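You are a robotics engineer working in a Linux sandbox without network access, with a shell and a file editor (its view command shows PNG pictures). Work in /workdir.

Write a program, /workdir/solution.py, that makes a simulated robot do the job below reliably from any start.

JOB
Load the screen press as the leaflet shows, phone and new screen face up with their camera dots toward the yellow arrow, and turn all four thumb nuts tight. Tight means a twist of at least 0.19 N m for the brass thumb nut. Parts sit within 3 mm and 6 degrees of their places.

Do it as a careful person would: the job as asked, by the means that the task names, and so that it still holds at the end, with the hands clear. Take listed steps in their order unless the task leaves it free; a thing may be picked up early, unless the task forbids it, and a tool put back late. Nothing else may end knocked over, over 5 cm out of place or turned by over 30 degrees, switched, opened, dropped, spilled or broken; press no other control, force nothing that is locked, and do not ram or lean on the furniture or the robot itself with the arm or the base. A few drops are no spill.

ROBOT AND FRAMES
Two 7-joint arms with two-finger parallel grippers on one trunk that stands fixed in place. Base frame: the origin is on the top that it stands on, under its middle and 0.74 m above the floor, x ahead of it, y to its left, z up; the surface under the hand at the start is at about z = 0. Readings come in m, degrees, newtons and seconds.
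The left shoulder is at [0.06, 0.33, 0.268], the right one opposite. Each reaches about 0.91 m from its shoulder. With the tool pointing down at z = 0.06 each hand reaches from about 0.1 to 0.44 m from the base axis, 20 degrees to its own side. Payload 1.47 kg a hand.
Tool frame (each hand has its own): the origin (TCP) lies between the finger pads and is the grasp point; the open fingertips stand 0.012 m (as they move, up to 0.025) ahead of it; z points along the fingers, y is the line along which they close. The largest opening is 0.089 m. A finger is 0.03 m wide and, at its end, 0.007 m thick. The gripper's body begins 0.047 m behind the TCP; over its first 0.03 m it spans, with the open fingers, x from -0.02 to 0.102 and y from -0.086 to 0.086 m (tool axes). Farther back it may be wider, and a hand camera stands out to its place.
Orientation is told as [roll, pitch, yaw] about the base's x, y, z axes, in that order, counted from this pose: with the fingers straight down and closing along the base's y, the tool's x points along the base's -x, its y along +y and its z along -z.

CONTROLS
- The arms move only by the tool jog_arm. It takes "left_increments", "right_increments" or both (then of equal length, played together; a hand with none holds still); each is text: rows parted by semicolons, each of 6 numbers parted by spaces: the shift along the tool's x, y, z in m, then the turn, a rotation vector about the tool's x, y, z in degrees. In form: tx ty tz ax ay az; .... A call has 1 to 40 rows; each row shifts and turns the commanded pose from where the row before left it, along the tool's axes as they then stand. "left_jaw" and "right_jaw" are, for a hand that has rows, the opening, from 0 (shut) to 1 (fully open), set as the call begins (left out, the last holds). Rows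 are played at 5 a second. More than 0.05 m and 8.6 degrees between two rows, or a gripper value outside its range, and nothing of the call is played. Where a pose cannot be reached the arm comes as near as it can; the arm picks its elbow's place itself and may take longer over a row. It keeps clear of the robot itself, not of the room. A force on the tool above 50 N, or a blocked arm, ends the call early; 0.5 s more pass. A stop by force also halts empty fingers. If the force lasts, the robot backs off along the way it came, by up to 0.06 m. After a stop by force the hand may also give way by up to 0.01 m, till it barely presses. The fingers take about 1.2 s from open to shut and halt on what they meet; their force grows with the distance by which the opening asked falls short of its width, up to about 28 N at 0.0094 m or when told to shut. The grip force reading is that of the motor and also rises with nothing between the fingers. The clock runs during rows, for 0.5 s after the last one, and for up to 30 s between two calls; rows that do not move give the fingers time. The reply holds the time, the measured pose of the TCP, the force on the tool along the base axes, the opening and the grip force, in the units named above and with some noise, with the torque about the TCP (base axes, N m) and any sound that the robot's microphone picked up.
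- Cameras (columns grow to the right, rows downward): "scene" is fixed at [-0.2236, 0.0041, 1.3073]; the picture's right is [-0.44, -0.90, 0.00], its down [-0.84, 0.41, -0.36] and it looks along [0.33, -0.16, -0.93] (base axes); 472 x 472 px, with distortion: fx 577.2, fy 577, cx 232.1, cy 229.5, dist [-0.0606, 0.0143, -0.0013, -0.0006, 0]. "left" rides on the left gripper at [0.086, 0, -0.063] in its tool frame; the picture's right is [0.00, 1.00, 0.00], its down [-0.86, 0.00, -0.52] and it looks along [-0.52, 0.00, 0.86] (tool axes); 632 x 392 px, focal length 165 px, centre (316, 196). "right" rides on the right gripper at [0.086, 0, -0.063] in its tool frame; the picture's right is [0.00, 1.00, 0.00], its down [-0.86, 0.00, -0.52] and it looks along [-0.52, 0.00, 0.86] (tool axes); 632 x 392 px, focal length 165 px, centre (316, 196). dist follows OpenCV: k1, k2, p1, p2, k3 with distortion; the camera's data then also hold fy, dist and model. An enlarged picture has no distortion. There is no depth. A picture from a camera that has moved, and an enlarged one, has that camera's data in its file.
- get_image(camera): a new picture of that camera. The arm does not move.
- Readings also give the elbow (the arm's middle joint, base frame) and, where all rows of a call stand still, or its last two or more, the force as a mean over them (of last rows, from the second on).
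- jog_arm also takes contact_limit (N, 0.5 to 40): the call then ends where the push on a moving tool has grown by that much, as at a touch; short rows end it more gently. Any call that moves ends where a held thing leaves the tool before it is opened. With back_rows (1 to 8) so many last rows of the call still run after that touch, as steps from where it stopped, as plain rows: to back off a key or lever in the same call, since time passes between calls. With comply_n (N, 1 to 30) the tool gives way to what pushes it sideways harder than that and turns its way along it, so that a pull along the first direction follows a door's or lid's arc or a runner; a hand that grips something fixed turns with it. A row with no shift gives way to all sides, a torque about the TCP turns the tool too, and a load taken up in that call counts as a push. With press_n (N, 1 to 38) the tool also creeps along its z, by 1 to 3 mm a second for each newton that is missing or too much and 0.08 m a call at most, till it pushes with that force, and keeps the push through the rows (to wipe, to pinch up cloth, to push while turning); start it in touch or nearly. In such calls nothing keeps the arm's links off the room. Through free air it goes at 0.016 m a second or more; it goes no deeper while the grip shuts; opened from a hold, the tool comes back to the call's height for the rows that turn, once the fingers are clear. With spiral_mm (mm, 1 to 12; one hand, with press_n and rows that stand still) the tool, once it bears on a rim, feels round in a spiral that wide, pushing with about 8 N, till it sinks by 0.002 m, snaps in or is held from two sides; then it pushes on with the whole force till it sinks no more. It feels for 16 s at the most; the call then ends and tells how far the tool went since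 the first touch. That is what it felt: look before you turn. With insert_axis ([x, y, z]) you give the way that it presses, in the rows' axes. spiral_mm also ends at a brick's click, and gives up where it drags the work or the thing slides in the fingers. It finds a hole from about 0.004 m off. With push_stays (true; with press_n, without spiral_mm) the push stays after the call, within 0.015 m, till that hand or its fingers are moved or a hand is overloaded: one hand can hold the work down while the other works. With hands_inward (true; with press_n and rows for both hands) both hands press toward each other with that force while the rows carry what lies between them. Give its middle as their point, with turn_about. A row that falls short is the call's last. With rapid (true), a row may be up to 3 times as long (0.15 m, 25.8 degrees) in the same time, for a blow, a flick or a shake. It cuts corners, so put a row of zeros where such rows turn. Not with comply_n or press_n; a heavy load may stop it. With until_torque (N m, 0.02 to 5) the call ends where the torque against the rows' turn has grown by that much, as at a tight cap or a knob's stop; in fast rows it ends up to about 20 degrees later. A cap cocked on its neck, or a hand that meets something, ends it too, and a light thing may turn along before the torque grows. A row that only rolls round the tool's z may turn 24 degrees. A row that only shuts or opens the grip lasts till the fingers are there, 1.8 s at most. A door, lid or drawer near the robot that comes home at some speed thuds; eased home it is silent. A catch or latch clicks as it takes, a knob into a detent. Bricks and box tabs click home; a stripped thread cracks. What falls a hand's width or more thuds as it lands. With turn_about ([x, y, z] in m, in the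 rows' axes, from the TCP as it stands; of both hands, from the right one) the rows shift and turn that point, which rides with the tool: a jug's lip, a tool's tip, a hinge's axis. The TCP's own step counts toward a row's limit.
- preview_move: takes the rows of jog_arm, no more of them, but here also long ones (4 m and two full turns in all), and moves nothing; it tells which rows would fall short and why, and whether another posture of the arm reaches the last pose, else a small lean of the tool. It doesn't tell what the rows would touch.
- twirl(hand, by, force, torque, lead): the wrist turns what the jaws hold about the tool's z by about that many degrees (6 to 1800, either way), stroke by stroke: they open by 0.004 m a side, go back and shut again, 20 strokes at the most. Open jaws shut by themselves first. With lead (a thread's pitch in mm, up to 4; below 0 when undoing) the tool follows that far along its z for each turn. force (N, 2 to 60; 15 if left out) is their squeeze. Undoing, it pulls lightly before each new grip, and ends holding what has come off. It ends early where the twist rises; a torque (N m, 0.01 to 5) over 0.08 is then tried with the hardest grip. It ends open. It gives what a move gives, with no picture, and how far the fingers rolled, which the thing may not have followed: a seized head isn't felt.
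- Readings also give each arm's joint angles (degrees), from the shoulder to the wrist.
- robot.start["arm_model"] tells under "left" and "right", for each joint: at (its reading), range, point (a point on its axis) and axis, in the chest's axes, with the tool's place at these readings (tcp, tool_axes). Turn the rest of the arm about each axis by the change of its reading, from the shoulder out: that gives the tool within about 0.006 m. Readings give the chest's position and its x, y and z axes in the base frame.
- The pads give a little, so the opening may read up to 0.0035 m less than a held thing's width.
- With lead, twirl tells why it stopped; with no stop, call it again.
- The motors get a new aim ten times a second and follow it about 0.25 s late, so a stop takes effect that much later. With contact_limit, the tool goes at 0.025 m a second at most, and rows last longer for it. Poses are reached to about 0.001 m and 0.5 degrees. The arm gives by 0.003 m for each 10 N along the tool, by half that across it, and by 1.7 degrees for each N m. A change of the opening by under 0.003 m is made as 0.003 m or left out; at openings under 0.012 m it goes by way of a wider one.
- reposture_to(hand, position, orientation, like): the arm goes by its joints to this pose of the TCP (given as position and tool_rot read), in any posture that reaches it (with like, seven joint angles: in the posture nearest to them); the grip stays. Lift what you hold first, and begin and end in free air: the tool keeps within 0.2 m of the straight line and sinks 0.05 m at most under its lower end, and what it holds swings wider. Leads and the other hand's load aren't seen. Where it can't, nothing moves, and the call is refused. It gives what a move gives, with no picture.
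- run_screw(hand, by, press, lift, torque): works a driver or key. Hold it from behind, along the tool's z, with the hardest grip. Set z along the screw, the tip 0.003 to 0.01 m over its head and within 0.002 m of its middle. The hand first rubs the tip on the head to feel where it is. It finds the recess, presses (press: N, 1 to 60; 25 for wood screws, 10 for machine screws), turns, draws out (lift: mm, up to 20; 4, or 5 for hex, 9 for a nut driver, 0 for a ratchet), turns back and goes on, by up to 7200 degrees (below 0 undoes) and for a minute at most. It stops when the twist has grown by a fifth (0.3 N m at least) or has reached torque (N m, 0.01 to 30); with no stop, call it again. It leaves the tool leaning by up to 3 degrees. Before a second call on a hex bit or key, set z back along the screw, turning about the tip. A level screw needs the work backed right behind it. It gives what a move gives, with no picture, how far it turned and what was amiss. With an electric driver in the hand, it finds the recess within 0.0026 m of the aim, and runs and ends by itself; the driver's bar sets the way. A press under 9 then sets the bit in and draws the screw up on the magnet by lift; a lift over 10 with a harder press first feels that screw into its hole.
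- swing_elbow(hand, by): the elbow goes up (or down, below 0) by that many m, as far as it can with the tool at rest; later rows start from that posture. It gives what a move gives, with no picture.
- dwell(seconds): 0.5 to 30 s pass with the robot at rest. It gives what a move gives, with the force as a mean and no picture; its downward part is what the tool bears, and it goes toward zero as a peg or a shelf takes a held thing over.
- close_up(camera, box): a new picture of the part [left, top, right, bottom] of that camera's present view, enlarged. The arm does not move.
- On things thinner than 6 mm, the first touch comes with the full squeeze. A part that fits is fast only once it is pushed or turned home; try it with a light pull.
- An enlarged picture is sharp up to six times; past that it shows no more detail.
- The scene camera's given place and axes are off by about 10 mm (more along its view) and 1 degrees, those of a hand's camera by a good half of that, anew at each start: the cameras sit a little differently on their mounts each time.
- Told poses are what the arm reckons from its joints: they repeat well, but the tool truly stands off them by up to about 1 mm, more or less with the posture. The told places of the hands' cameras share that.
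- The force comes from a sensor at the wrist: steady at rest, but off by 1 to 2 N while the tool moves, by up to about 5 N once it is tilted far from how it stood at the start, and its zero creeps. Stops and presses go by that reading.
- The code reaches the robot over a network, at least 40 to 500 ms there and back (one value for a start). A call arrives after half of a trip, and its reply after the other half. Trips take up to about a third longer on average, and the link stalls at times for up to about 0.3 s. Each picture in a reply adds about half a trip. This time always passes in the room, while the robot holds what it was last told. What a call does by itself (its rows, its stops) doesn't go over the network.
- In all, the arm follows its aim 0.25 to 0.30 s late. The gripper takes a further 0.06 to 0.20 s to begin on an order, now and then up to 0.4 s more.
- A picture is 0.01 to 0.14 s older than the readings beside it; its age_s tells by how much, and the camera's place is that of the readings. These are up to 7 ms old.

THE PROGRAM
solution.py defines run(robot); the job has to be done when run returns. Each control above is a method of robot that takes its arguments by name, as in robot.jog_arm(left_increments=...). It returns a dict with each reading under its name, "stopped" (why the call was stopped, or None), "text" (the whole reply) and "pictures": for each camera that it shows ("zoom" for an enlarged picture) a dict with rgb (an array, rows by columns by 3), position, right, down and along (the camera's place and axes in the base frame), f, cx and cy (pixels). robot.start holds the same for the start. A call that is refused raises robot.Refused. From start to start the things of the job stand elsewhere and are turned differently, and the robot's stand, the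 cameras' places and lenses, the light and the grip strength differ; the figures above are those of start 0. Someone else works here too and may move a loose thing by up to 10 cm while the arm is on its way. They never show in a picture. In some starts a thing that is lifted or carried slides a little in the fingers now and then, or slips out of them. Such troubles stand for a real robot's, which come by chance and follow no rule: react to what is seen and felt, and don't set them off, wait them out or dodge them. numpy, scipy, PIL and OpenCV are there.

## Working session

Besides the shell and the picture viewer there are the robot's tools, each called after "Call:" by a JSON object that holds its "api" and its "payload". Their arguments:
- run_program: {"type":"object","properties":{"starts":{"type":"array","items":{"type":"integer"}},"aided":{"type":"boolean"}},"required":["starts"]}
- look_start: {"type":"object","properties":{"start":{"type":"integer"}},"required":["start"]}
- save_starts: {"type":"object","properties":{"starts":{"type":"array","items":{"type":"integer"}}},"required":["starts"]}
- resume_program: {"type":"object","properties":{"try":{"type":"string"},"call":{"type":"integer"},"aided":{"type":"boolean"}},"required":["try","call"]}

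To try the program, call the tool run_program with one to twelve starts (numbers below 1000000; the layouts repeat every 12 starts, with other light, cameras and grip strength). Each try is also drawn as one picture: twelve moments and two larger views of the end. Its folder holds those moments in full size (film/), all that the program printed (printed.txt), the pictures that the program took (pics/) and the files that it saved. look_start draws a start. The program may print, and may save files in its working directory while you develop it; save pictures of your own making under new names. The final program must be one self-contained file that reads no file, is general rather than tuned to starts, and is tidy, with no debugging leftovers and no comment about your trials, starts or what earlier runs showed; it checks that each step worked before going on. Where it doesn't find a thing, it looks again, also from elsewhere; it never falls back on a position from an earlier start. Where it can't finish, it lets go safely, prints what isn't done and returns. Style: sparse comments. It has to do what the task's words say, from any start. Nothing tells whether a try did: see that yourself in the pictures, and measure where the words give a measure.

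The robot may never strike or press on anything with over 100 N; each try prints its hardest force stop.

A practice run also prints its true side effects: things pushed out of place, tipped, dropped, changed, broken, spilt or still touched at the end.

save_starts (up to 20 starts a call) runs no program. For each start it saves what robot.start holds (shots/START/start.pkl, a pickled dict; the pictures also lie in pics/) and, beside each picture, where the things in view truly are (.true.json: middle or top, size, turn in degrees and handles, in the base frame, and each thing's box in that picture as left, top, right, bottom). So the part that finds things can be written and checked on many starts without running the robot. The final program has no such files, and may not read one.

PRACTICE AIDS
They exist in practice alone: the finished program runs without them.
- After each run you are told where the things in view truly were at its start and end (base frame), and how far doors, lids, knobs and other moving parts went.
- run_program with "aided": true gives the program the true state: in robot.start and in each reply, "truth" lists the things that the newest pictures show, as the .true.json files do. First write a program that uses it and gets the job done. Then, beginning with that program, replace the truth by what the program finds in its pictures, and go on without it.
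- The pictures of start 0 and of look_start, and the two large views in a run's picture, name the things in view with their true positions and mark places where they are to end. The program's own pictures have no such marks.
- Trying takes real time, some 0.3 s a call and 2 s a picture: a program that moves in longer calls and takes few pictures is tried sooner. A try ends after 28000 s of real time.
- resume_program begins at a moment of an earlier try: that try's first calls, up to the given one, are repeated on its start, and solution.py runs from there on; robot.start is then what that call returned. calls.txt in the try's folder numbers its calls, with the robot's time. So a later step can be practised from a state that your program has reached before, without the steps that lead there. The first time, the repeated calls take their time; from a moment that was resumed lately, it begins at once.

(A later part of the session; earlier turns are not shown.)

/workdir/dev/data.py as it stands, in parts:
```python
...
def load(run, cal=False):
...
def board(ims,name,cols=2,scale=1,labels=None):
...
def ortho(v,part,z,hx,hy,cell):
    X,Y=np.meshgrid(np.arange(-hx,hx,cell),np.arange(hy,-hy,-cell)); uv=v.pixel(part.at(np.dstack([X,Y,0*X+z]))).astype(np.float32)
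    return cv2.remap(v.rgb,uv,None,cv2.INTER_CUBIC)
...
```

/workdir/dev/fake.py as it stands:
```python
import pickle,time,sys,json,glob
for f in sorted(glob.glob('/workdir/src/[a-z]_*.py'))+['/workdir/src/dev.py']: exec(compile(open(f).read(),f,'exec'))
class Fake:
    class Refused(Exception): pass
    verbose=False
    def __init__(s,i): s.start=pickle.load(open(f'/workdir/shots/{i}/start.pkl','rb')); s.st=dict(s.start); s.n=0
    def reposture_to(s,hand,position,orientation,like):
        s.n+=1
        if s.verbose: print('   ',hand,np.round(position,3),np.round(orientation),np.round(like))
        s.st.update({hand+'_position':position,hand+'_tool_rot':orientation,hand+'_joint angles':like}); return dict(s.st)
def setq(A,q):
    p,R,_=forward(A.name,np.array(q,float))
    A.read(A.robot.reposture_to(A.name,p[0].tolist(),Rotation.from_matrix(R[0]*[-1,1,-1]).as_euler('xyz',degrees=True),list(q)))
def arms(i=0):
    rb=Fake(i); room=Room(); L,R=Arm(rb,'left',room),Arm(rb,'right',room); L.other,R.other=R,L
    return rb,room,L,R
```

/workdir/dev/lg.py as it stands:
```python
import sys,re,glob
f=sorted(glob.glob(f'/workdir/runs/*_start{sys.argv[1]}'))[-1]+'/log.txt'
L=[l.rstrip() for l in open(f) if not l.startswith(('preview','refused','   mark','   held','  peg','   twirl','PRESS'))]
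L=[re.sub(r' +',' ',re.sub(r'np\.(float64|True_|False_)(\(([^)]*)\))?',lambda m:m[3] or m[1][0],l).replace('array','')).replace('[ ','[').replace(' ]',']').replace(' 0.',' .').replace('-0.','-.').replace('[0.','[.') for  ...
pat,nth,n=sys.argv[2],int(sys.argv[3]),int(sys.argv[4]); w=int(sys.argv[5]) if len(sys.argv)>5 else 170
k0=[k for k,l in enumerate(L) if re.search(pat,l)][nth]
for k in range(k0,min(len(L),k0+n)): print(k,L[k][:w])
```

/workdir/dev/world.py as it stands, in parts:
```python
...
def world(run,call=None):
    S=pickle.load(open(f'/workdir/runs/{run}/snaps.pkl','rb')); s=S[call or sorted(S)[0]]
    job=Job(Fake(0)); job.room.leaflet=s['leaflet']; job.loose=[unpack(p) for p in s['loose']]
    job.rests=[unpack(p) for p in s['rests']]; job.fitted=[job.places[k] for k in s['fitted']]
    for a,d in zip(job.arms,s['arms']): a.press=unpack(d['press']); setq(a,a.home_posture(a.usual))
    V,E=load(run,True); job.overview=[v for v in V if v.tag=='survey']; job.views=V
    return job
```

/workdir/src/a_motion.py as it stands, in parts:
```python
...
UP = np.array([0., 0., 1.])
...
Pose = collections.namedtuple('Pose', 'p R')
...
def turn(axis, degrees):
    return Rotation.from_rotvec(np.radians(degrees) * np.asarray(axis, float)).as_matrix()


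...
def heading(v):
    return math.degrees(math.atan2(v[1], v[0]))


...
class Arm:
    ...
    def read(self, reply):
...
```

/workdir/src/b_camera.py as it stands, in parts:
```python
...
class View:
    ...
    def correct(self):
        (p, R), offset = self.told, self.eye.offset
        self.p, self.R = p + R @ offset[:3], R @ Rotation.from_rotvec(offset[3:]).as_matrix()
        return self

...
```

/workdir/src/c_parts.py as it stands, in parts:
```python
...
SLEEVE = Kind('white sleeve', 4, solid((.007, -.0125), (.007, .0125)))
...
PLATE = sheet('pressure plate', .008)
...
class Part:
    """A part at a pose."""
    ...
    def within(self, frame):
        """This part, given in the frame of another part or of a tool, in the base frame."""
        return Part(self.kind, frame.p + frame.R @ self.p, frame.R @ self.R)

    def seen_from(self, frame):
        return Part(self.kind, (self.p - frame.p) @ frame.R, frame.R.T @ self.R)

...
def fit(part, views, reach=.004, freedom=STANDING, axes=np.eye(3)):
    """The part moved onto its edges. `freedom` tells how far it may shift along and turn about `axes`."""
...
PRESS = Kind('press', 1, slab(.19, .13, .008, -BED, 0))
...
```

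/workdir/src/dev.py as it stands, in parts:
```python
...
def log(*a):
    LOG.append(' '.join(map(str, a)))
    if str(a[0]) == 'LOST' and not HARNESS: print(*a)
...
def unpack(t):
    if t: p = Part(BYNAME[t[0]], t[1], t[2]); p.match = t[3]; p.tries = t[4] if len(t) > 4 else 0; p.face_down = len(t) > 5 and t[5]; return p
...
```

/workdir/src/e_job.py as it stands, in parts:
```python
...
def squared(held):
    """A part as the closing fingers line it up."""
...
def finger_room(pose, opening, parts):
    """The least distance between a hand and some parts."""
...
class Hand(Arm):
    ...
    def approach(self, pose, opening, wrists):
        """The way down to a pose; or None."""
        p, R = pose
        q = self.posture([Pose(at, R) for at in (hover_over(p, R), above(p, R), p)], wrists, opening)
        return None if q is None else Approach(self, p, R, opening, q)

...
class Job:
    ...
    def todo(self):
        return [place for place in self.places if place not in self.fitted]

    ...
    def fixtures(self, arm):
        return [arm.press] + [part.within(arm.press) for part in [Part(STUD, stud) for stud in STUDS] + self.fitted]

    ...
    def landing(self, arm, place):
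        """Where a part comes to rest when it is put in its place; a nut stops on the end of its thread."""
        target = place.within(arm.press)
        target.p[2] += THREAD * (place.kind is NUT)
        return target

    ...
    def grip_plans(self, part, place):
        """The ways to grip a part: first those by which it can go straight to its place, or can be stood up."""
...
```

```bash
cd /workdir; python dev/lg.py 102 '^cross bar' 0 80 200; cat dev/data.py; cat dev/seqv.py
```

```text
91 cross bar [.313 -.364 .016] [. . 1.] .81 try 1 call 561
92  seen right [.3126 -.3638 .0154] [.1 -.3 -.4] .83 2 1
93  near [-85. . -.] [-.2 -.2 .1] .74 [-. . -.2] .79 [100. -59. -86. 152. 110. -65. -26.]
94  lower True [-.1 .5 19.6] [-1. -.1 -.4]
95  spiral [-1.3 -. -.9] [-1.1 -.5 2.4] it sank and bears again, or i
96  seated -90 [138. -27. -70. 157. 138. -40. 15.]
97  check cross bar [-.4 -.1 -.1] .9 .73 True
98 cross bar [.355 -.361 .016] [. . 1.] .79 try 1 call 602
99  seen right [.3545 -.3601 .0152] [-.3 .6 -1.2] .81 2 1
100  near [-85. . -.] [-.4 -.3 .1] .75 [-.1 -. -.2] .77 [107. -58. -91. 142. 110. -65. -30.]
101  lower True [-.5 -. 20.] [-1.2 -.2 .8]
102  spiral [-2.1 -.5 -.7] [-1.1 -.2 5.3] it sank and bears again, or i
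103  seated -90 [142. -38. -88. 147. 125. -49. 7.]
104  check cross bar [-1.2 -.6 -.2] .3 .7 True
105 thumb nut [.379 -.202 .004] [. . 1.] .69 try 1 call 637
106  take right [-105. . .] [. . 23.3] .0262 .0397 False [145. -47. -103. 129. 121. -56. 4.]
107  lower True [.2 .3 6.7] [.1 -. .8]
108  spiral [-1.6 .8 -2.1] [-.5 -1. 5.5] it sank and bears again, or i
109  seated -90 [120. -37. -58. 163. 137. -48. 11.]
110  check thumb nut [-1. . .] .4 .64 True
111  check thumb nut [-.6 .1 .2] .3 .5 False
112  check thumb nut [-.9 .3 -.6] .3 .43 True
113 thumb nut [.064 -.422 .006] [. . 1.] .89 try 1 call 689
114  seen right [.0641 -.4225 .0072] [. -.5 .7] .78 2 1
115  near [-90. 20. .] [-. -.3 -.1] .87 [. .1 -.3] .79 [15. -65. -85. 166. 123. -69. -98.]
116  aside right [.26 -.56 .006] [-. -. 1.] [-70. 19. 7.] [-.4 -.5 .6] [-.3 -.5 -.6] call 711
117 over thumb nut [.26 -.56 .006] 3 call 722 [(([.2597, -.5587, .0065]), ([., ., 1.]), .85, True, ''), (([.2597, -.5587, .0065]), ([., ., 1.]), .85, True, ''), (([.2597, -.5587, .0065]), ([., ., 1.]), .8
118 thumb nut [.26 -.559 .006] [. . 1.] .85 try 1 call 722
119  seen right [.2597 -.5587 .0064] [-. -. -.1] .84 2 1
120  near [-180. -. .] [-.5 . .6] .9 [-. . .1] .85 [69. -42. -100. 139. 121. -51. 12.]
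121  lower True [.1 .2 8.8] [-.1 -. -.1]
122  spiral [-1.8 1.3 -1.7] [. -1.3 6.] it sank and bears again, or i
123  seated -100 [126. -32. -81. 148. 135. -48. .]
124  check thumb nut [-.7 -.6 -.] .8 .62 True
125  check thumb nut [-1.4 -1. -.] 1.1 .41 True
126 thumb nut [.51 -.402 .006] [. . 1.] .84 try 1 call 786
127  seen right [.51 -.4029 .0061] [-. -.8 -.3] .87 2 1
128  near [-135. 6. -6.] [-.4 . .5] .86 [-.2 .1 .3] .85 [117. -74. -96. 108. 104. -71. -2.]
129  lower True [-.5 .5 7.4] [-2.2 1.3 -.1]
130  spiral [-.7 -1.4 -3.4] [-1.4 .2 5.9] it sank and bears again, or i
131  seated -70 [146. -50. -72. 157. 120. -52. 11.]
132  check thumb nut [-.3 -.2 -.3] 1.7 .68 True
133  check thumb nut [.1 .2 .2] 1.1 .51 True
134 thumb nut [.373 -.261 .005] [. . 1.] .82 try 1 call 837
135  seen right [.3747 -.2627 .006] [1.4 -2.1 .6] .87 2 1
136  near [-135. . .] [-.8 -.4 1.2] .89 [-.2 .1 .3] .85 [130. -55. -96. 136. 112. -62. 34.]
137  lower True [-.3 .7 7.2] [-.3 .1 -.4]
138  spiral [-1.1 1.6 -.9] [-1.8 -.5 6.2] it sank and bears again, or i
139  seated -100 [156. -50. -88. 139. 120. -62. 29.]
140  check thumb nut [-.3 -.3 -.5] .9 .8 True
141  check thumb nut [-.6 -.4 -.2] .2 .61 True
142  check thumb nut [-.9 -. -.4] .9 .44 True
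143  check thumb nut [-.8 -.5 .2] .1 .67 True
144  check thumb nut [-.2 .1 .1] .9 .47 False
145  check thumb nut [-.3 .1 .2] 1.0 .52 True
146 job token [.252 .124 .016] [. . 1.] .91 try 1 call 938
147  seen left [.2522 .1243 .015] [.4 -.1 -.9] .59 2 1
148  near [-15. . .] [-.4 -.4 .3] .92 [-.1 -.4 .6] .65 [15. -18. 37. 166. 22. 30. 17.]
149  lower True [.1 -.5 .3] [-.2 .1 .6]
150  seated -10 [32. 26. 47. 127. -31. 38. 91.]
151  check job token [-1. -.2 .1] .3 .65 True
exec(open('/workdir/dev/fake.py').read())
from PIL import Image
def keep(v): pass
def load(run, cal=False):
    d=glob.glob(f'/workdir/runs/{run}')[0] if glob.glob(f'/workdir/runs/{run}') else glob.glob(f'/workdir/runs/*_start{run}')[-1]
    K=pickle.load(open(d+'/views.pkl','rb'))
    eyes={n:types.SimpleNamespace(offset=np.zeros(6),gains=np.ones(3,np.float32),arm=types.SimpleNamespace(name=n),axes=None,place=None) for n in ('left','right')}
    V=[]
    for k in K:
        e=eyes[k['arm']]; e.arm.p,e.arm.R,e.arm.opening=k['tool']
        if cal: e.offset=K[[i for i,j in enumerate(K) if j['arm']==k['arm']][-1]]['offset']
        p,R=k['told']; e.axes=e.arm.R.T@R; e.place=(p-e.arm.p)@e.arm.R
        v=View(dict(rgb=cv2.imdecode(np.frombuffer(k['rgb'],np.uint8),1),f=k['f'],cx=k['centre'][0]+.5,cy=k['centre'][1]+.5,position=p,right=R[:,0],down=R[:,1],along=R[:,2]),e)
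        v.call,v.held=k['call'],k.get('held'); v.tag,v.truth,v.n,v.arm,v.q=k['tag'],k['truth'],k['n'],k['arm'],k['q']; V.append(v)
    for n in eyes:
        S=[v for v in V if v.arm==n and v.tag=="survey"]
        if S: balance(eyes[n],S[:4])
    return V,eyes
def board(ims,name,cols=2,scale=1,labels=None):
    ims=[np.ascontiguousarray(np.clip(i,0,255).astype(np.uint8)) for i in ims]
    ims=[cv2.cvtColor(i,cv2.COLOR_GRAY2RGB) if i.ndim==2 else i for i in ims]
    if scale!=1: ims=[cv2.resize(i,None,fx=scale,fy=scale,interpolation=cv2.INTER_AREA if scale<1 else cv2.INTER_CUBIC) for i in ims]
    h=max(i.shape[0] for i in ims); w=max(i.shape[1] for i in ims)
    W=np.zeros((h*((len(ims)+cols-1)//cols),w*cols,3),np.uint8)
    for k,i in enumerate(ims):
        if labels: cv2.putText(i,str(labels[k]),(3,12),0,.4,(255,255,0),1)
        W[h*(k//cols):h*(k//cols)+i.shape[0],w*(k%cols):w*(k%cols)+i.shape[1]]=i
    Image.fromarray(W).save('/workdir/v/'+name+'.png')
def overlay(v,part,margin=.006,size=200,cols=((0,255,0),)):
    parts=part if isinstance(part,list) else [part]
    uv=v.pixel(parts[0].at(parts[0].kind.hull)); c=(uv.min(0)+uv.max(0))/2; r=np.ptp(uv,axis=0).max()/2+margin/v.grain(parts[0].p); k=size/2/r
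    M=np.array([[k,0,size/2-k*c[0]],[0,k,size/2-k*c[1]]]); im=cv2.warpAffine(v.rgb,M,(size,size),flags=cv2.INTER_CUBIC)
    im=(255*(im/255.)**.7).astype(np.uint8)
    for part,col in zip(parts,cols):
        for P,t in part.edges():
            pts,_=outline(v,part.at(P),48)
            for q in v.pixel(pts)@M[:,:2].T+M[:,2]: cv2.circle(im,tuple((q*16).astype(int)),10,col,-1,cv2.LINE_AA,4)
    return im
def loadc(s):
    V,eyes=load(f'01[23]_start{s}'); C=pickle.load(open('/workdir/dev/cal.pkl','rb'))
    for n in eyes: eyes[n].offset=C[s,n][0]
    for v in V: v.correct()
    return V,{n:Part(PRESS,*C[s,n][1:]) for n in eyes}
BY={'mat':MAT,'body':PHONE,'screen':SCREEN,'pad':PAD,'plate':PLATE,'bar':BAR,'peg':PEG,'sleeve':SLEEVE,'nut':NUT,'token':TOKEN}
def true_part(t):
    k=BY[t['name'].split()[-1]]
    return Part(k,np.r_[t['centre'][:2],t['foot_top_z'][0]+k.height/2],turn(UP,t['yaw']+90*(t['size'][1]>.1)))
def ortho(v,part,z,hx,hy,cell):
    X,Y=np.meshgrid(np.arange(-hx,hx,cell),np.arange(hy,-hy,-cell)); uv=v.pixel(part.at(np.dstack([X,Y,0*X+z]))).astype(np.float32)
    return cv2.remap(v.rgb,uv,None,cv2.INTER_CUBIC)
def visits(V):
    for a,b in zip(V,V[1:]):
        if a.tag.startswith('hover') and b.tag.startswith('near'):
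            T=[t for t in a.truth if t['name']==a.tag[6:]]
            t=min(T,key=lambda t:np.linalg.norm(t['centre']-a.tool[0]),default=None)
            if t and np.linalg.norm((t['centre']-a.tool[0])[:2])<.004: yield a,b,true_part(t)
import re
def presses(run):
    out={}
    for l in open(f'/workdir/runs/{run}/log.txt'):
        if l.startswith('calibrated'):
            b=re.findall(r'\[([^\]]*)\]',l); p=np.array(b[2].split(),float); yaw=float(l.split(']')[3].split()[0]); out[l.split()[1]]=Part(PRESS,p,turn(UP,yaw))
    return out
# usage: seqv.py run word : first view of each close look
exec(open('dev/data.py').read())
ims=[];lab=[]
for run in sys.argv[2:]:
    V,E=load(run,True)
    L=[l for l in open(f'runs/{run}/log.txt') if l.startswith('over') and sys.argv[1] in l[:24]]
    last=None
    for l in L:
        c=int(re.search(r'call (\d+)',l)[1]); m=re.search(r'array\(\[([^\]]*)\]',l)
        if not m: continue
        p=np.array(m[1].split(','),float)
        if last is not None and np.linalg.norm(p-last)<.003: continue
        last=p
        for v in [v for v in V if v.tag.startswith('over') and 0<=c-v.call<9][-2:]:
            v.correct(); ims.append(overlay(v,Part(MAT,p),.035,230,cols=())); lab.append(f'{run[:3]} {v.call}')
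board(ims[:18],'a',6,1,lab)
```

```bash
cd /workdir; cat > dev/t60.py <<'E'
exec(open('dev/data.py').read())
run=sys.argv[1]; V,E=load(run,True)
P=Part(PRESS,[.232,-.172,.016])
ims=[];lab=[];last=None
for v in V:
    if v.tag.startswith('check') and any(w in v.tag for w in ('plate','sleeve','bar','nut','token')) and v.call>(last or 0)+8:
        last=v.call; v.correct(); im=ortho(v,P,.025,.085,.065,.0005); im=(255*(im/255.)**.7).astype(np.uint8)
        cv2.rectangle(im,(170-124,130-58),(170+124,130+58),(0,255,0),1); ims.append(im); lab.append(f'{v.call} {v.tag[6:]}')
board(ims[:16],'a',4,1,lab)
E
python dev/t60.py 044_start102; grep -n -E 'twirl|PRESS' runs/044_start102/log.txt | cut -c1-200
```

```text
152:   twirl 60 [-2.1  0.5 -2.3] [ 84. -16. -34. 160. 163. -35. -24.] ['fingers rolled: 1050.0', 'strokes: 7'] 1237.1 1050.0
153:   twirl 60 [-1.7  0.4 -3. ] [ 82. -15. -34. 159. 166. -35. -30.] ['fingers rolled: 1050.0', 'strokes: 7'] 1307.3 1050.0
154:   twirl 60 [-2.5  0.9 -0.5] [ 98. -21. -45. 160. 155. -37. -75.] ['fingers rolled: 82.0', 'strokes: 3', 'stopped: the twist at the wrist rose to the torque asked for'] 1333.0 82.0
171:   twirl -80 [-1.9 -0.  -1.8] [124.  -7. -93. 144. 168. -35. 121.] ['fingers rolled: 1080.0', 'strokes: 7'] 1557.2 1080.0
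172:   twirl -80 [-1.8  0.5 -2.6] [123.  -4. -92. 145. 171. -34. 120.] ['fingers rolled: 1080.0', 'strokes: 7'] 1633.0 1080.0
173:   twirl -80 [-1.8  0.4 -0.6] [129. -51. -79. 152. 119. -61.  22.] ['fingers rolled: 10.0', 'strokes: 2', 'stopped: the twist at the wrist rose to the torque asked for'] 1657.2 10.0
184:   twirl -40 [-1.4  0.4 -2.4] [155.  -7. -91. 145. 167. -35. 115.] ['fingers rolled: 1080.0', 'strokes: 7'] 1806.6 1080.0
185:   twirl -40 [-0.5  0.3 -1.2] [157. -26. -84. 147. 142. -43.  88.] ['fingers rolled: 1028.0', 'strokes: 8', 'stopped: the twist at the wrist rose to the torque asked for'] 1886.4 1028.0
196:   twirl -60 [-1.3 -0.1 -2.6] [ 166.  -23. -110.  134.  146.  -43.  142.] ['fingers rolled: 1080.0', 'strokes: 7'] 2025.8 1080.0
197:   twirl -60 [-1.3 -0.  -1.4] [ 165.  -23. -109.  134.  147.  -43.  140.] ['fingers rolled: 1080.0', 'strokes: 7'] 2101.6 1080.0
198:   twirl -60 [-1.  -0.   0.1] [155. -59. -86. 140. 114. -68.  -1.] ['fingers rolled: 54.0', 'strokes: 2', 'stopped: the twist at the wrist rose to the torque asked for'] 2127.8 54.0
201:   twirl 60 [-1.7  0.6 -0. ] [ 134.  -62.  -66.  168.  119.  -66. -116.] ['fingers rolled: 1.0', 'strokes: 2', 'stopped: the twist at the wrist rose to the torque asked for'] 2158.3 1.0
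204:   twirl 10 [ 0.   0.5 -0.2] [ 130.  -54.  -79.  152.  117.  -64. -105.] ['fingers rolled: 30.0', 'strokes: 2', 'stopped: the twist at the wrist rose to the torque asked for'] 2184.9 30.0
207:   twirl 30 [-0.6  0.5 -0.3] [158. -35. -81. 149. 131. -49. -74.] ['fingers rolled: 10.0', 'strokes: 2', 'stopped: the twist at the wrist rose to the torque asked for'] 2214.5 10.0
```

View /workdir/v/a.png

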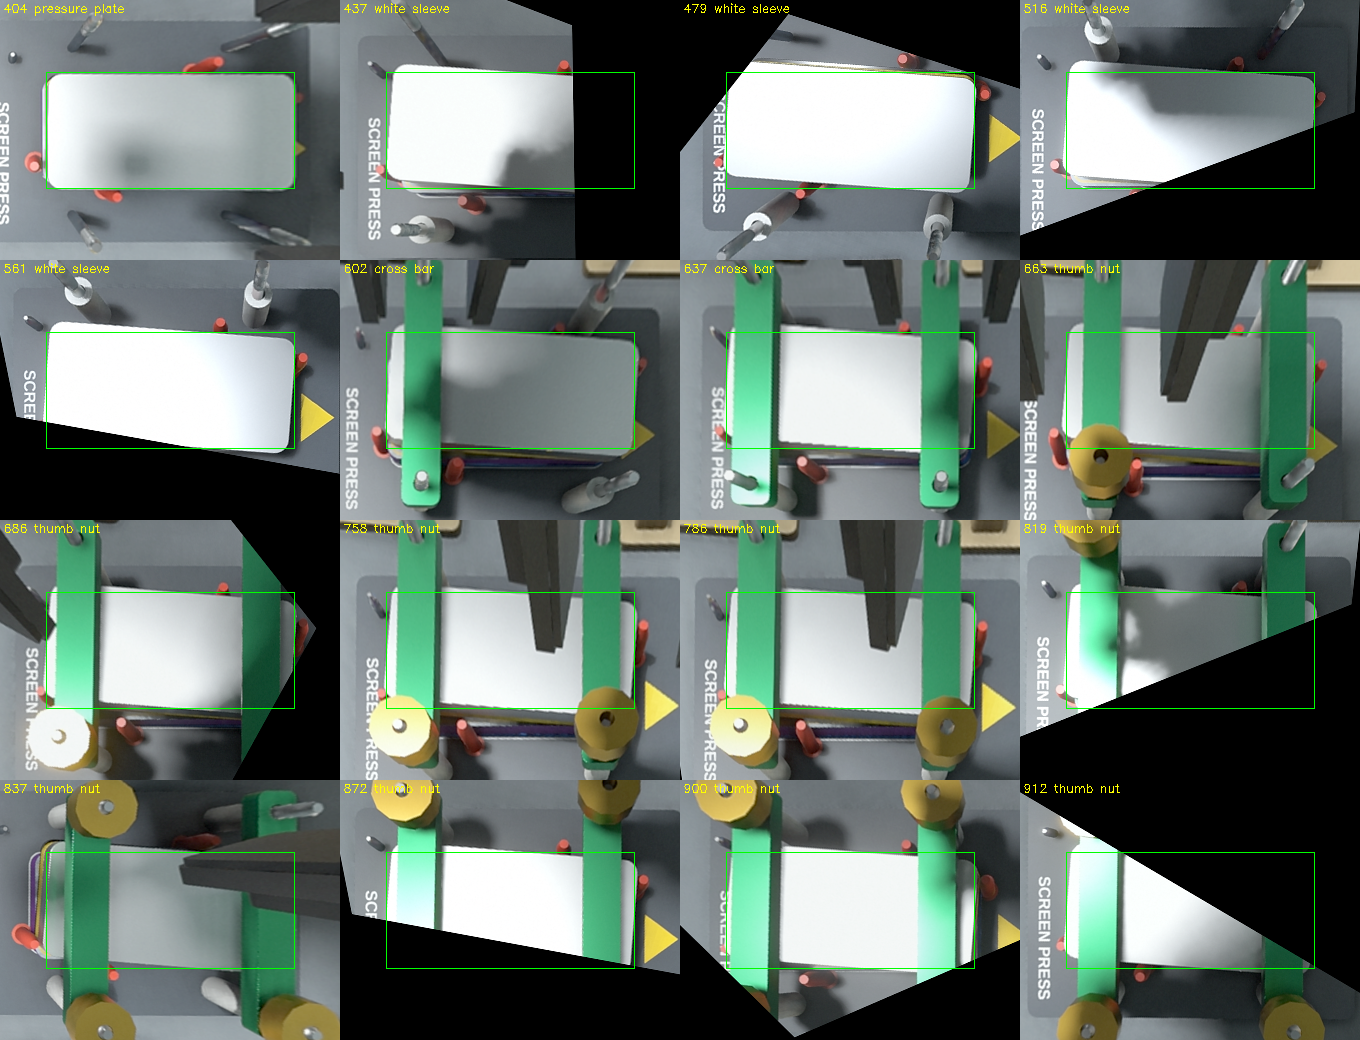

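```bash
cd /workdir; grep -n -A14 '^white sleeve' runs/044_start102/log.txt | head -n 16 | cut -c1-260; cat dev/world.py; cat > dev/t61.py <<'E'
exec(open('dev/world.py').read())
job=world('044_start102',404); arm=job.right
place=job.todo[0]; print(place.p)
part=min([p for p in job.loose if p.kind is SLEEVE],key=lambda p:np.linalg.norm(p.p[:2]-[.423,-.318]))
for rise in (0,.0026):
    way=next(job.grip_plans(part,place)); held=squared(part.seen_from(Pose(way.p+rise*UP,way.R))); print(held.p)
    others=job.fixtures(arm)[1:]; target=job.landing(arm,place)
    for a in range(0,360,20):
        R=turn(UP,a)@target.R@held.R.T; pose=Pose(target.p-R@held.p,R)
        print(round(heading(R[:,0])),[round(finger_room(pose,.014+s,others)*1e3,1) for s in (0,.005)],arm.approach(pose,.019,arm.usual) is not None,end=' | ')
    print()
E
python dev/t61.py; grep -h -A8 '^white sleeve' runs/044_*/log.txt | grep seated | awk '{printf "%s ",$2}'
```

```text
87:white sleeve [ 0.423 -0.318  0.013] [0. 0. 1.] 0.92 try 1 call 404
88-  seen right [ 0.4235 -0.3183  0.0128] [ 0.3 -0.  -0.4] 0.92 2 1
89-  near [-150.    0.    0.] [-0.3 -0.2  0.2] 0.9 [ 0.  -0.  -0.1] 0.91 [ 130.  -47. -107.  122.  124.  -57.   25.]
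90-   touched 2.6 [-0.5 -0.1  2.1] [ 0.1  0.  -0.3]
91-   mark 1 [0.8 0. ] 0.88
92-   lower True [ 0.7  0.  47. ] [0.  0.1 0. ]
93-   spiral [-1.3  0.3 -1.2] [-1.8  0.5  4.8]  it sank and bears again, or i
94-  seated 0 [137. -56. -69. 172. 114. -60. -52.]
95-  check white sleeve [-0.6  0.2  0.1] 0.2 0.65 False
96-  check white sleeve [-0.6  0.2  0.4] 0.1 0.65 True
97:white sleeve [ 0.239 -0.006  0.012] [0. 0. 1.] 0.86 try 1 call 440
98-  seen left [ 0.239  -0.0071  0.0125] [-0.  -0.6  0.5] 0.9 2 1
99-  near [-75.  -0.   0.] [ 0.  -0.  -0.2] 0.88 [ 0.  -0.  -0.1] 0.89 [103.   1. -42. 148.   1.  31. -14.]
100-   mark 1 [ 1.2 -0.4] 0.66
101-   lower True [-0.3 -0.1 10.2] [-0.5 -0.4 -0.4]
102-   spiral [-1.3 -0.5 -1.6] [-0.8  0.5  7.2] 
exec(open('/workdir/dev/data.py').read())
def world(run,call=None):
    S=pickle.load(open(f'/workdir/runs/{run}/snaps.pkl','rb')); s=S[call or sorted(S)[0]]
    job=Job(Fake(0)); job.room.leaflet=s['leaflet']; job.loose=[unpack(p) for p in s['loose']]
    job.rests=[unpack(p) for p in s['rests']]; job.fitted=[job.places[k] for k in s['fitted']]
    for a,d in zip(job.arms,s['arms']): a.press=unpack(d['press']); setq(a,a.home_posture(a.usual))
    V,E=load(run,True); job.overview=[v for v in V if v.tag=='survey']; job.views=V
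    return job
[-0.045  -0.049   0.0125]
[ 0.007  -0.      0.0265]
180 [np.float64(-1.5), np.float64(-1.8)] True | -160 [np.float64(-2.8), np.float64(-3.0)] True | -140 [np.float64(-4.0), np.float64(-4.0)] True | -120 [np.float64(-4.0), np.float64(-4.0)] True | -100 [np.float64(-4.0), np.float64(-4.0)] True | -80 [np.float64(-4.0), np.float64(-4.0)] True | -60 [np.float64(-4.0), np.float64(-4.0)] True | -40 [np.float64(-4.0), np.float64(-4.0)] True | -20 [np.float64(-0.7), np.float64(-2.0)] True | 0 [np.float64(2.1), np.float64(2.0)] True | 20 [np.float64(2.0), np.float64(1.8)] True | 40 [np.float64(2.0), np.float64(2.0)] True | 60 [np.float64(3.9), np.float64(2.9)] True | 80 [np.float64(5.2), np.float64(6.6)] True | 100 [np.float64(4.4), np.float64(2.3)] True | 120 [np.float64(3.9), np.float64(2.9)] True | 140 [np.float64(2.0), np.float64(2.0)] True | 160 [np.float64(2.0), np.float64(0.6)] True | 
[ 0.007  -0.      0.0291]
180 [np.float64(-1.5), np.float64(-1.8)] True | -160 [np.float64(-2.8), np.float64(-1.4)] True | -140 [np.float64(-1.4), np.float64(-1.4)] True | -120 [np.float64(-2.8), np.float64(-2.0)] True | -100 [np.float64(-1.4), np.float64(-2.4)] True | -80 [np.float64(-1.4), np.float64(-1.4)] True | -60 [np.float64(-1.4), np.float64(-1.4)] True | -40 [np.float64(-1.4), np.float64(-1.4)] True | -20 [np.float64(-0.7), np.float64(-1.4)] True | 0 [np.float64(4.6), np.float64(3.5)] True | 20 [np.float64(4.1), np.float64(1.8)] True | 40 [np.float64(4.1), np.float64(2.2)] True | 60 [np.float64(5.2), np.float64(4.8)] True | 80 [np.float64(5.2), np.float64(6.6)] True | 100 [np.float64(4.4), np.float64(2.3)] True | 120 [np.float64(5.2), np.float64(3.8)] True | 140 [np.float64(4.1), np.float64(2.2)] True | 160 [np.float64(3.1), np.float64(0.6)] True | 
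70 -70 -100 70 70 -70 -100 0 70 -70 70 70 -70 -110 80 110 -70 -110 110 -70 -100 70 110 -100 -110 70 110 -90 -100 70 110 -110 -110 70 -70 -100 70 -90 -100 70 -90 -100 
```

```bash
cd /workdir; for s in 100 112 124 136 101 102 103 105 106 107 108 109; do echo $s $(grep -E '^  check (bed|phone|new|cush|pres)' runs/044_start$s/log.txt | sed -E 's/  check [a-z ]*//; s/ +/ /g' | sed -E 's/ (True|False)//' | tr '\n' '|'); done; grep -n -A32 'def is_near' src/c_parts.py; grep -n -A22 'def is_shown' src/d_find.py; grep -n '^HOLES\|^STUDS\|^PIN' src/*.py
```

```text
100 [-0.3 -0.6 -0.2] 0.2 0.87|[-0.4 0.2 0. ] 0.2 0.93|[ 2.3 -1.3 -0.6] 0.3 0.88|[ 2.3 -1.2 0.1] 0.3 0.87|[-0.2 -0.4 -0.1] 0.3 0.88|[ 0.5 -0.4 -0.6] 0.2 0.85|[0.1 0.2 0.2] 0.3 0.74|[ 0.7 -1. 0.3] 0.2 0.95|
112 [-0.5 -0.1 0.1] 1.1 0.77|[0.3 0.4 0.7] 0.2 0.92|[-0.9 -1.1 -0.2] 0.3 0.87|[-1.4 -0.5 0. ] 0.2 0.7|[-1.1 -0.1 0.1] 0.5 0.79|
124 [ 1.7 -1. 0.2] 0.3 0.81|[ 0.9 -0.1 0.3] 0.1 0.93|[-0.6 0.7 -0.2] 0.0 0.86|[-0.5 0.9 0.2] 0.3 0.74|[0.2 1.4 0. ] 0.1 0.93|
136 [-0.3 -1. 0.1] 0.2 0.86|[-0. -0.9 0.3] 0.0 0.92|[ 0.2 0.3 -0.4] 0.2 0.56|[-0.5 -0.6 0.5] 0.0 0.7|[ 0.5 -0.3 0.2] 0.2 0.93|
101 [ 0.8 1. -0.1] 0.2 0.87|[-0.6 -0.5 0.2] 0.1 0.93|[ 0.6 -1.1 -0.4] 0.4 0.9|[ 0.3 -1.6 0.3] 0.6 0.79|[-0.1 -0.9 0.6] 0.3 0.9|
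102 [1.5 0.9 0.1] 0.3 0.86|[-1.2 0.3 0.2] 0.2 0.89|[-0.4 0.2 -0.3] 0.1 0.91|[ 0.5 -0. 0.4] 0.7 0.72|[-0.4 0. -0. ] 0.1 0.94|
103 [-0.5 0.1 -0.2] 0.2 0.83|[ 0. -0.5 0.2] 0.1 0.9|[ 0.5 0.3 -0.2] 0.1 0.86|[-0.6 0.8 0.1] 0.1 0.8|[0.4 0.2 0.4] 0.2 0.93|
105 [-0. 0.1 -0.2] 0.5 0.81|[-0.9 0.4 0.3] 0.2 0.91|[ 0.2 0.2 -0.1] 0.4 0.89|[ 0.4 1. -0.1] 0.6 0.79|[-0.7 0.7 0.4] 0.2 0.93|
106 [-0.3 0.1 0.1] 0.4 0.8|[0.4 1. 0.4] 0.6 0.91|[ 0.5 -1.4 -0.1] 0.2 0.89|[-0.1 -1. 0.1] 0.6 0.73|[-0.2 -1.3 0. ] 0.2 0.93|
107 [-0.2 -0.8 0. ] 0.1 0.87|[-0.7 -0.4 0.5] 0.1 0.9|[ 0.2 -0.9 -0.1] 0.2 0.87|[-0.3 -1.1 -0. ] 0.2 0.69|[ 0.3 -1.4 -0. ] 0.0 0.93|
108 [ 0. 0.5 -0.2] 0.5 0.83|[-0.9 -0.5 0.2] 0.0 0.92|[ 0.2 0.1 -0.4] 0.2 0.92|[0.1 0.1 0.1] 0.1 0.79|[0. 0.2 0.2] 0.0 0.93|[-1.1 -0. 0.1] 0.0 0.71|
109 [ 0.1 -0.8 -0.3] 0.1 0.82|[0.4 0. 0.1] 0.2 0.28|[0.7 0.4 3.2] 0.6 0.27|[ 0.6 -0.7 0.1] 0.1 0.86|[ 1.7 -0.4 0.2] 0.2 0.93|[ 0.3 -0.7 -0.2] 0.1 0.9|[ 0.7 -1.1 0.2] 0.0 0.81|[ 1.1 -1.3 0.1] 0.4 0.93|
129:def is_near(part, target):
130-    """Whether a part sits well within the bounds of its place."""
131-    turned = min(angle_of(part.R @ turn(UP, a) @ target.R.T) for a in (0, 180 * (not part.kind.label)))
132-    return np.linalg.norm(part.p - target.p) < .0025 and (part.upright if part.kind.round else turned < 3.5)
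133-
134-
135-def outline(view, P, count):
136-    """Points spread along the outline of a convex body, and its outward directions in the picture."""
137-    order = cv2.convexHull(view.pixel(P).astype(np.float32), returnPoints=False)[:, 0]
138-    P = P[np.r_[order, order[0]]]
139-    sides = np.diff(view.pixel(P), axis=0) + 1e-9
140-    run = np.r_[0, np.cumsum(np.linalg.norm(sides, axis=1))]
141-    at = (np.arange(count) + .5) / count * run[-1]
142-    points = np.stack([np.interp(at, run, column) for column in P.T], 1)
143-    outward = unit(sides[np.searchsorted(run, at) - 1][:, ::-1] * [1, -1])
144-    seen = view.sees(points)
145-    return points[seen], outward[seen]
146-
147-
148-def seek_edges(view, points, swell, outward, tint, reach):
149-    """How far along each direction the clearest edge lies, in pixels, and the height of its step."""
150-    grain = np.median(view.grain(points))
151-    blur, reach = max(1., .0002 / grain), max(2., reach / grain)
152-    t = np.arange(-int(2 * reach + 6 * blur), int(2 * reach + 6 * blur) + 1) / 2
153-    tones = view.sample(view.pixel(points)[:, None] + (t[:, None] + swell) * outward[:, None])
154-    steps = -gaussian_filter1d(tones, 2 * blur, axis=1, order=1) * 7 * blur
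155-    steps = np.linalg.norm(steps, axis=2) if tint is None else steps @ tint
156-    peaks = np.zeros_like(steps)
157-    peaks[:, 1:-1] = (steps[:, 1:-1] > steps[:, :-2]) & (steps[:, 1:-1] >= steps[:, 2:])
158-    merit = peaks * np.clip(steps, 0, .8) * np.clip(1.3 - (t / reach) ** 2, 0, None)
159-    k, row = merit[:, 1:-1].argmax(1) + 1, np.arange(len(points))
160-    a, b, c = steps[row, k - 1], steps[row, k], steps[row, k + 1]
161-    return t[k] + np.clip((a - c) / np.minimum(a - 2 * b + c, -1e-9), -1, 1) / 4, b * (merit[row, k] > 0)
86:def is_shown(target, views):
87-    """Whether the views show a part at a pose."""
88-    seen = fit(target, views, .004, (.003, .003, .0005 if len(views) == 1 else .0025, 0, 0, .05))
89-    log('  check', target.kind.name, ((seen.p - target.p) * 1e3).round(1), round(angle_of(seen.R @ target.R.T), 1), round(seen.match, 2), looks_right(views[-1], seen))  #DEV
90-    return (seen.match > (.5 if target.kind is SLEEVE else .3) and is_near(seen, target)
91-            and any(looks_right(view, seen) for view in views))
92-
93-
94-def peg_shows(peg, views):
95-    """Whether the tip of a peg stands out of its hole."""
96-    tip = peg.at(np.outer(np.linspace(.009, .0135, 4), UP))
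97-    log('  peg', [(round(heading(view.p - peg.p)), int(has_hue(view.sample(view.pixel(tip)), RED, .3, .35).sum())) for view in views])  #DEV
98-    return any(has_hue(view.sample(view.pixel(tip)), RED, .3, .35).sum() > 2 for view in views
99-               if np.linalg.norm((view.p - peg.p)[:2]) > .45 * (view.p - peg.p)[2])
100-
101-
102-def guesses(view, kinds):
103-    """Rough poses of parts that stand as they are laid out."""
104-    for kind in kinds:
105-        if kind.hue is not None:
106-            for p, length, width, angle in blobs(view, kind.hue, kind.rest + kind.height / 2):
107-                if .5 * kind.length < length < 1.4 * kind.length + 1.5 * kind.height and width > .35 * kind.width:
108-                    yield standing(kind, p, angle)
src/c_parts.py:216:HOLES = np.array([[-.0665, -.018, 0], [-.026, -.0335, 0], [.026, .0335, 0], [.0665, .018, 0]])
src/c_parts.py:217:STUDS = np.array([[-.045, -.049, 0], [.045, -.049, 0], [-.045, .049, 0], [.045, .049, 0]])
src/c_parts.py:219:PIN = np.array([-.08, .042, 0])
```

```bash
cd /workdir; cat > dev/t62.py <<'E'
exec(open('dev/data.py').read())
for run in sys.argv[1:]:
    V,E=load(run,True); S=pickle.load(open(glob.glob(f'runs/*_start{run}')[-1]+'/snaps.pkl','rb')); out=[]; last=0
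    for v in V:
        if v.tag.startswith('check') and any(w in v.tag for w in ('plate','sleeve','bar','nut','token')) and v.call>last+8:
            last=v.call; v.correct(); s=S[max(c for c in S if c<=v.call)]; P=unpack(s['arms'][v.arm=='right']['press'])
            T=Part(PLATE,[0,0,.021]).within(P); f=fit(T,[v],.004,(.003,.003,.0003,0,0,.05))
            d=(f.p-T.p)*1e3; out.append(f"{v.tag.split()[-1][0]}{v.arm[0].upper()}{d[0]:.0f},{d[1]:.0f},{heading(f.R[:,0])-heading(T.R[:,0]):.1f}"+'?'*(f.match<.4))
    print(run,' '.join(out))
E
python dev/t62.py 100 112 124 136 101 102 103 105 106 107 108 109
```

```text
Traceback (most recent call last):
  File "/workdir/dev/t62.py", line 8, in <module>
    d=(f.p-T.p)*1e3; out.append(f"{v.tag.split()[-1][0]}{v.arm[0].upper()}{d[0]:.0f},{d[1]:.0f},{heading(f.R[:,0])-heading(T.R[:,0]):.1f}"+'?'*(f.match<.4))
                                                                                                                                           ~~~^^~~~~~~~~~~~
TypeError: can't multiply sequence by non-int of type 'numpy.bool'
```

```bash
cd /workdir; sed -i "s/'?'\*(f.match<.4)/'?'*int(f.match<.4)/" dev/t62.py; python dev/t62.py 100 112 124 136 101 102 103 105 106 107 108 109
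```

```text
100 pR1,-1,0.2 sR1,-1,0.1 sR1,-1,0.3 sL1,-1,0.4 sL1,-1,0.2 bR0,-0,0.0 bR0,-2,0.1 nR-1,-2,-0.2 nR-0,-2,-0.2 nR0,-2,-0.1 nR0,-2,-0.1 nR0,-1,-0.2 nR-0,-1,-0.0 nR-0,-1,-0.3 nR1,-1,-0.1 nR0,-2,-0.3 nR0,-2,-0.5 nR0,-1,-0.3 nR1,-1,-0.3 nR0,-1,-0.4 nR0,-2,-0.2 tL-1,-0,-0.1
112 pR-1,-0,0.5 sR2,-0,0.5 sR1,-0,0.6 sL2,0,0.5 sL2,-0,0.4 bR2,-0,0.5 bR2,-1,0.5 nR1,-1,0.5 nR1,-0,0.5 nR2,-1,0.5 nR1,-0,0.7 nR1,-0,1.0 nR2,0,0.5
124 pR0,1,0.1 sR-0,1,-0.1 sR1,1,-0.0 sL0,1,-0.2 sL0,2,-0.1 bR-2,1,-0.0 bR-1,1,-0.3 nR-1,1,0.1 nR-1,1,-0.2 nR-1,1,-0.4 nR-1,1,-0.2 nR-1,2,-0.2 nR-2,2,-0.1 nL-0,2,-0.1 nL-0,2,-0.1 nL-1,2,-0.1 nL-0,1,-0.3 nL-1,2,-0.1 tL-2,2,-0.1
136 pR1,-0,-0.2 sR1,-1,-0.4 sR1,-0,-0.4 sL0,-0,-0.2 sL1,-0,-0.3 bR0,-1,-0.8 bR-0,1,-0.6 nR-2,0,-0.6 nR-0,0,-0.6 nR-0,1,-0.6 nR-0,1,-0.5 nR-1,1,-0.6 nR-0,1,-0.4
101 pR0,-1,0.3 sR1,-1,-0.1 sL0,-1,0.2 sL1,-1,0.3 sR1,-0,0.2 bR1,-1,-0.0 bR2,-1,-0.1 nR1,-1,-0.1 nR1,-1,-0.1 nR1,-1,-0.1 nR1,-1,-0.0 nR1,0,-0.1 nR1,1,-0.0 nR-2,1,0.1 nR0,1,0.1 nR1,-0,-0.4 nR1,-0,-0.1 nR1,1,0.2 tL1,1,-0.0?
102 pR-0,0,-0.1 sR0,1,-4.1 sL-0,1,-4.3 sL-0,-0,-1.5? sL-0,1,-4.4 bR-0,1,-4.3 bR-1,2,-4.4 nR-2,1,-4.4 nR-1,1,-4.5 nR-1,1,-4.3 nR-1,1,-4.4 nR-1,1,-4.1 nR-2,2,-4.4 nR-1,2,-4.4 nR1,0,-0.2? nR-1,1,-4.4 nR-1,1,-4.1 nR-1,2,-4.1 tL-1,2,-4.0
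103 pR0,0,0.2 sR1,-0,-0.1 sL1,-0,-0.0 sL1,0,0.2 sL1,0,0.0 bR1,-0,0.1 bR1,0,0.1 nR-0,-0,0.1 nR1,-0,0.2 nR1,-0,0.5 nR1,-1,0.2 nR1,1,0.3 nR1,-0,0.5 nR1,0,0.4 nR1,-0,0.2 nR1,-0,0.2 nR1,-1,0.4 nR1,0,0.4 tL1,0,0.4?
105 pR-1,1,0.2 sR-0,1,0.1 sR-0,1,0.2 sR-0,1,0.4 sR-0,1,0.3 bR-1,1,0.3 bR0,1,0.9 nR0,1,1.0 nR0,1,0.8 nR1,1,0.4 nR1,1,1.0 nR1,2,0.7 nR-0,2,1.0 nR0,1,0.9 nR0,1,1.0 nR0,2,0.6 nR1,0,1.0 nR0,1,0.7 tL1,2,1.5
106 pR-0,-1,0.2 sL-0,-1,-0.0 sL-0,-1,0.1 sL-0,-1,0.3 sL-0,-1,0.2 bR-0,-1,0.2 bR1,-1,0.2 nR-0,-2,0.2 nR0,-1,0.0 nR-0,-2,0.2 nR1,-2,0.4 nR-0,-1,0.1 nR-0,-1,0.2 nR0,-1,0.1 nR0,-2,0.2 nR0,-1,-0.2 nR-0,-1,-0.1 nR-0,-1,0.2 nR0,-1,0.1 nR-0,-1,-0.1 nR0,-2,0.2 nR0,-1,0.3 nR0,-1,0.2 tL0,-1,-0.3?
107 pR0,-1,0.0 sR0,-2,-0.1 sR0,-1,0.1 sL-0,-1,0.1 sL0,-2,0.0 bR2,-3,0.2 bR2,-3,0.2 nR2,-3,0.2 nR2,-3,0.2 nR1,-3,-0.0 nR2,-3,0.2 nR3,-1,-3.4? nR2,-2,0.1? nR2,-2,0.3 nR2,-2,0.2 nR2,-2,0.1 nR1,-3,0.1 nR2,-2,0.2? tL1,1,-2.4?
108 pR0,0,-0.0 sR0,-0,-0.2 sR0,0,-0.0 sL0,-0,0.0 sL0,-0,-0.1 bR-0,-0,0.0 bR-1,-0,-0.3 nR-1,0,-0.4 nR-1,-0,-0.2 nR-1,0,-0.3 nR-1,0,0.0 nR-1,0,-0.4 nR-1,1,0.1 nR-0,1,-0.1 nR-1,1,-0.0 nR-1,1,-0.1 nR-1,0,0.1 nR-1,1,0.3 tL-1,1,0.2?
109 pR1,-1,0.4 sR1,-1,0.2 sL2,-1,0.4 sL1,-1,0.4 sL2,-1,0.4 bR1,-1,0.3 bR4,-2,1.7 nR-0,-2,-0.5 nR-1,-2,1.7 nR3,-2,1.8 nR3,-2,1.7 nR3,-2,1.8 nR3,-2,1.7 nR3,-1,1.5 nR3,-2,1.7 nR2,-2,1.9 nR3,-2,1.7 nR3,-2,1.9 nR2,-2,1.8 nR3,-2,1.5 nR3,-2,1.7 nR2,-2,1.9 nR3,-2,1.8 nR2,-2,1.4 nR3,-2,1.2 nR2,-2,1.6 nR2,-2,1.7 nR3,-2,1.4 nR3,-2,1.7 nR2,-2,1.7 nR2,-2,1.8
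```

```bash
cd /workdir; for s in 100 112 124 136 101 103 105 106 107 108 109; do echo $s; awk '/^cross bar/{f=1} /^thumb nut/{f=0} f' runs/044_start$s/log.txt | grep -E 'lower|spiral|STOP|held' | sed -E 's/ +/ /g' | cut -c1-75 | tr '\n' '|' | sed -E 's/held [^|]*\|//g'; echo; done; grep -A1 -B3 'spiral' runs/044_start109/log.txt | grep -c .; sed -n '600,650p' runs/044_start109/calls.txt | tr '\n' ';'
```

```text
100
   lower True [ 0.2 -0.1 20.8] [ 0.3 0. -0.1]| spiral [-1.4 0.7 -1. ] [-1.4 -0. 4.5] it sank and bears again, or i|   lower True [-0.1 0.1 3.5] [ 0. 0.2 -0. ]| spiral [-0.2 -0.9 -1.1] [-2.1 -1. 6.5] it sank and bears again, or i|
112
   lower True [ 0.3 0.2 -1. ] [0.1 0.9 1.2]|   lower True [ 0.2 -0.5 -1.3] [-0.1 0. 1.2]|
124
   lower True [ 0.3 -0.2 4.9] [-0. 0.6 -0.3]| spiral [-0.9 0.4 -0.6] [-1.1 0.7 6.6] it sank and bears again, or i|   lower True [-0.6 -0.4 -1.1] [-0.1 0.1 1.8]|
136
   lower True [0. 0. 4.7] [-0.1 1. -0.3]| spiral [-1.5 1.2 -1.1] [-0.3 -0.2 6.2] it sank and bears again, or i|   lower True [-0.3 0.5 19.8] [-0.2 0. -0.4]| spiral [-1.5 1.5 -1.1] [-0.3 -0.3 5.4] it sank and bears again, or i|
101
   lower True [ 0. -0.5 4.7] [ 0. -0.1 0. ]| spiral [-0.1 0.2 -1. ] [ 0.2 -0.7 6. ] |   lower True [ 0.1 -0.3 21.9] [-0.1 0. 0.1]| spiral [-0.5 1.2 -0.4] [-0.4 -0.2 3.7] it sank and bears again, or i|
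103
   lower True [-0.4 0.1 -0.9] [-0. 0.4 1.4]|   lower True [-0.3 -0.3 -0.7] [-0.1 -0.4 1.4]|
105
   lower True [ 0.2 -0.5 21.2] [0.2 0.2 0.6]| spiral [-1.5 -0.7 -1.3] [-0.5 -0.2 3.7] it sank and bears again, or i|   lower True [-0.6 -0.3 3.6] [-0.5 -0.1 0.1]| spiral [-1.8 -0.3 -1.5] [-0.9 -0.4 7.1] |
106
   lower True [-0.2 -0.2 -1.1] [0.1 0.4 1.2]|   lower True [-0.2 -0. -1.1] [-0.3 0.1 1.7]|
107
   lower True [-0.3 -0. 4. ] [-0.2 0.2 0.3]| spiral [ 1.4 -0.7 -1. ] [0.2 0.1 7.8] it sank and bears again, or i|   lower True [ 0.3 0.1 -1.1] [0.6 0.3 1.9]|
108
   lower True [-0.6 0.1 -1.2] [-0.1 -0.1 1.7]|   lower True [-0.4 -0. 4.8] [ 0.2 0.2 -0.2]| spiral [-2.2 0.2 -0.6] [-0.2 -0.4 6.9] it sank and bears again, or i|
109
   lower True [-0.1 0.3 -1. ] [ 0.3 -0.3 1.7]|   lower True [ 0.3 -0.3 4.2] [-0. -0.1 -0.1]| spiral [ 0.1 -0.3 -1.1] [-0. 0. 6.6] |
11
600 819.9 s jog_arm;601 820.0 s close_up;602 820.2 s preview_move;603 822.2 s jog_arm;604 822.3 s close_up;605 823.1 s preview_move;606 824.1 s jog_arm;607 825.5 s jog_arm;608 825.6 s close_up;609 827.0 s jog_arm;610 828.2 s jog_arm;611 829.5 s jog_arm;612 830.7 s jog_arm;613 832.1 s jog_arm;614 833.4 s jog_arm;615 834.6 s jog_arm;616 835.8 s jog_arm;617 837.1 s jog_arm;618 839.0 s jog_arm;619 840.9 s jog_arm;620 841.2 s preview_move;621 848.3 s jog_arm;622 848.4 s close_up;623 849.5 s jog_arm;624 850.7 s jog_arm;625 851.9 s jog_arm;626 853.2 s jog_arm;627 854.4 s jog_arm;628 855.6 s jog_arm;629 858.8 s jog_arm;630 860.1 s jog_arm;631 861.5 s jog_arm;632 863.1 s jog_arm;633 863.2 s close_up;634 863.6 s preview_move;635 867.2 s jog_arm;636 869.4 s jog_arm;637 869.5 s preview_move;638 872.4 s jog_arm;639 872.5 s close_up;640 872.6 s preview_move;641 874.7 s jog_arm;642 874.8 s close_up;643 875.6 s preview_move;644 876.6 s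 jog_arm;645 878.1 s jog_arm;646 878.2 s close_up;647 879.8 s jog_arm;648 881.0 s jog_arm;649 882.3 s jog_arm;650 883.5 s jog_arm;
```

```bash
cd /workdir; python - <<'E'
import glob,re,collections
D=collections.defaultdict(list)
for f in glob.glob('runs/044_*/log.txt')+glob.glob('runs/037_*/log.txt'):
    k=None
    for l in open(f):
        m=re.match(r'^([a-z]+ [a-z]+|phone) \[.*try',l)
        if m: k=m[1]
        m=re.match(r'   lower (\w+) \[([^\]]*)\]',l)
        if m: D[k].append(round(float(m[2].split()[2])))
for k,v in D.items(): print(k,sorted(collections.Counter(v).items()))
E
```

```text
red peg [(-1, 10), (0, 38), (1, 9), (2, 2), (5, 1), (6, 1), (7, 1), (8, 4), (9, 12), (10, 16), (11, 2)]
bed mat [(1, 20), (2, 4), (4, 1)]
phone [(-1, 2), (0, 18), (1, 4), (7, 1), (9, 1), (11, 1), (16, 1), (17, 1), (18, 1)]
new screen [(0, 10), (1, 11), (2, 4)]
cushion pad [(-1, 1), (0, 14), (1, 6), (2, 2), (3, 1)]
pressure plate [(-1, 2), (0, 18), (1, 4)]
white sleeve [(-1, 16), (0, 27), (1, 1), (6, 3), (10, 1), (14, 1), (18, 1), (19, 1), (27, 2), (29, 1), (30, 2), (31, 5), (38, 1), (44, 1), (46, 6), (47, 19), (48, 7)]
cross bar [(-2, 1), (-1, 20), (1, 2), (3, 1), (4, 7), (5, 4), (6, 1), (20, 5), (21, 3), (22, 2)]
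thumb nut [(-1, 12), (0, 25), (2, 2), (3, 1), (4, 1), (5, 1), (7, 11), (8, 22), (9, 13), (10, 1)]
job token [(-1, 4), (0, 13), (1, 2)]
```

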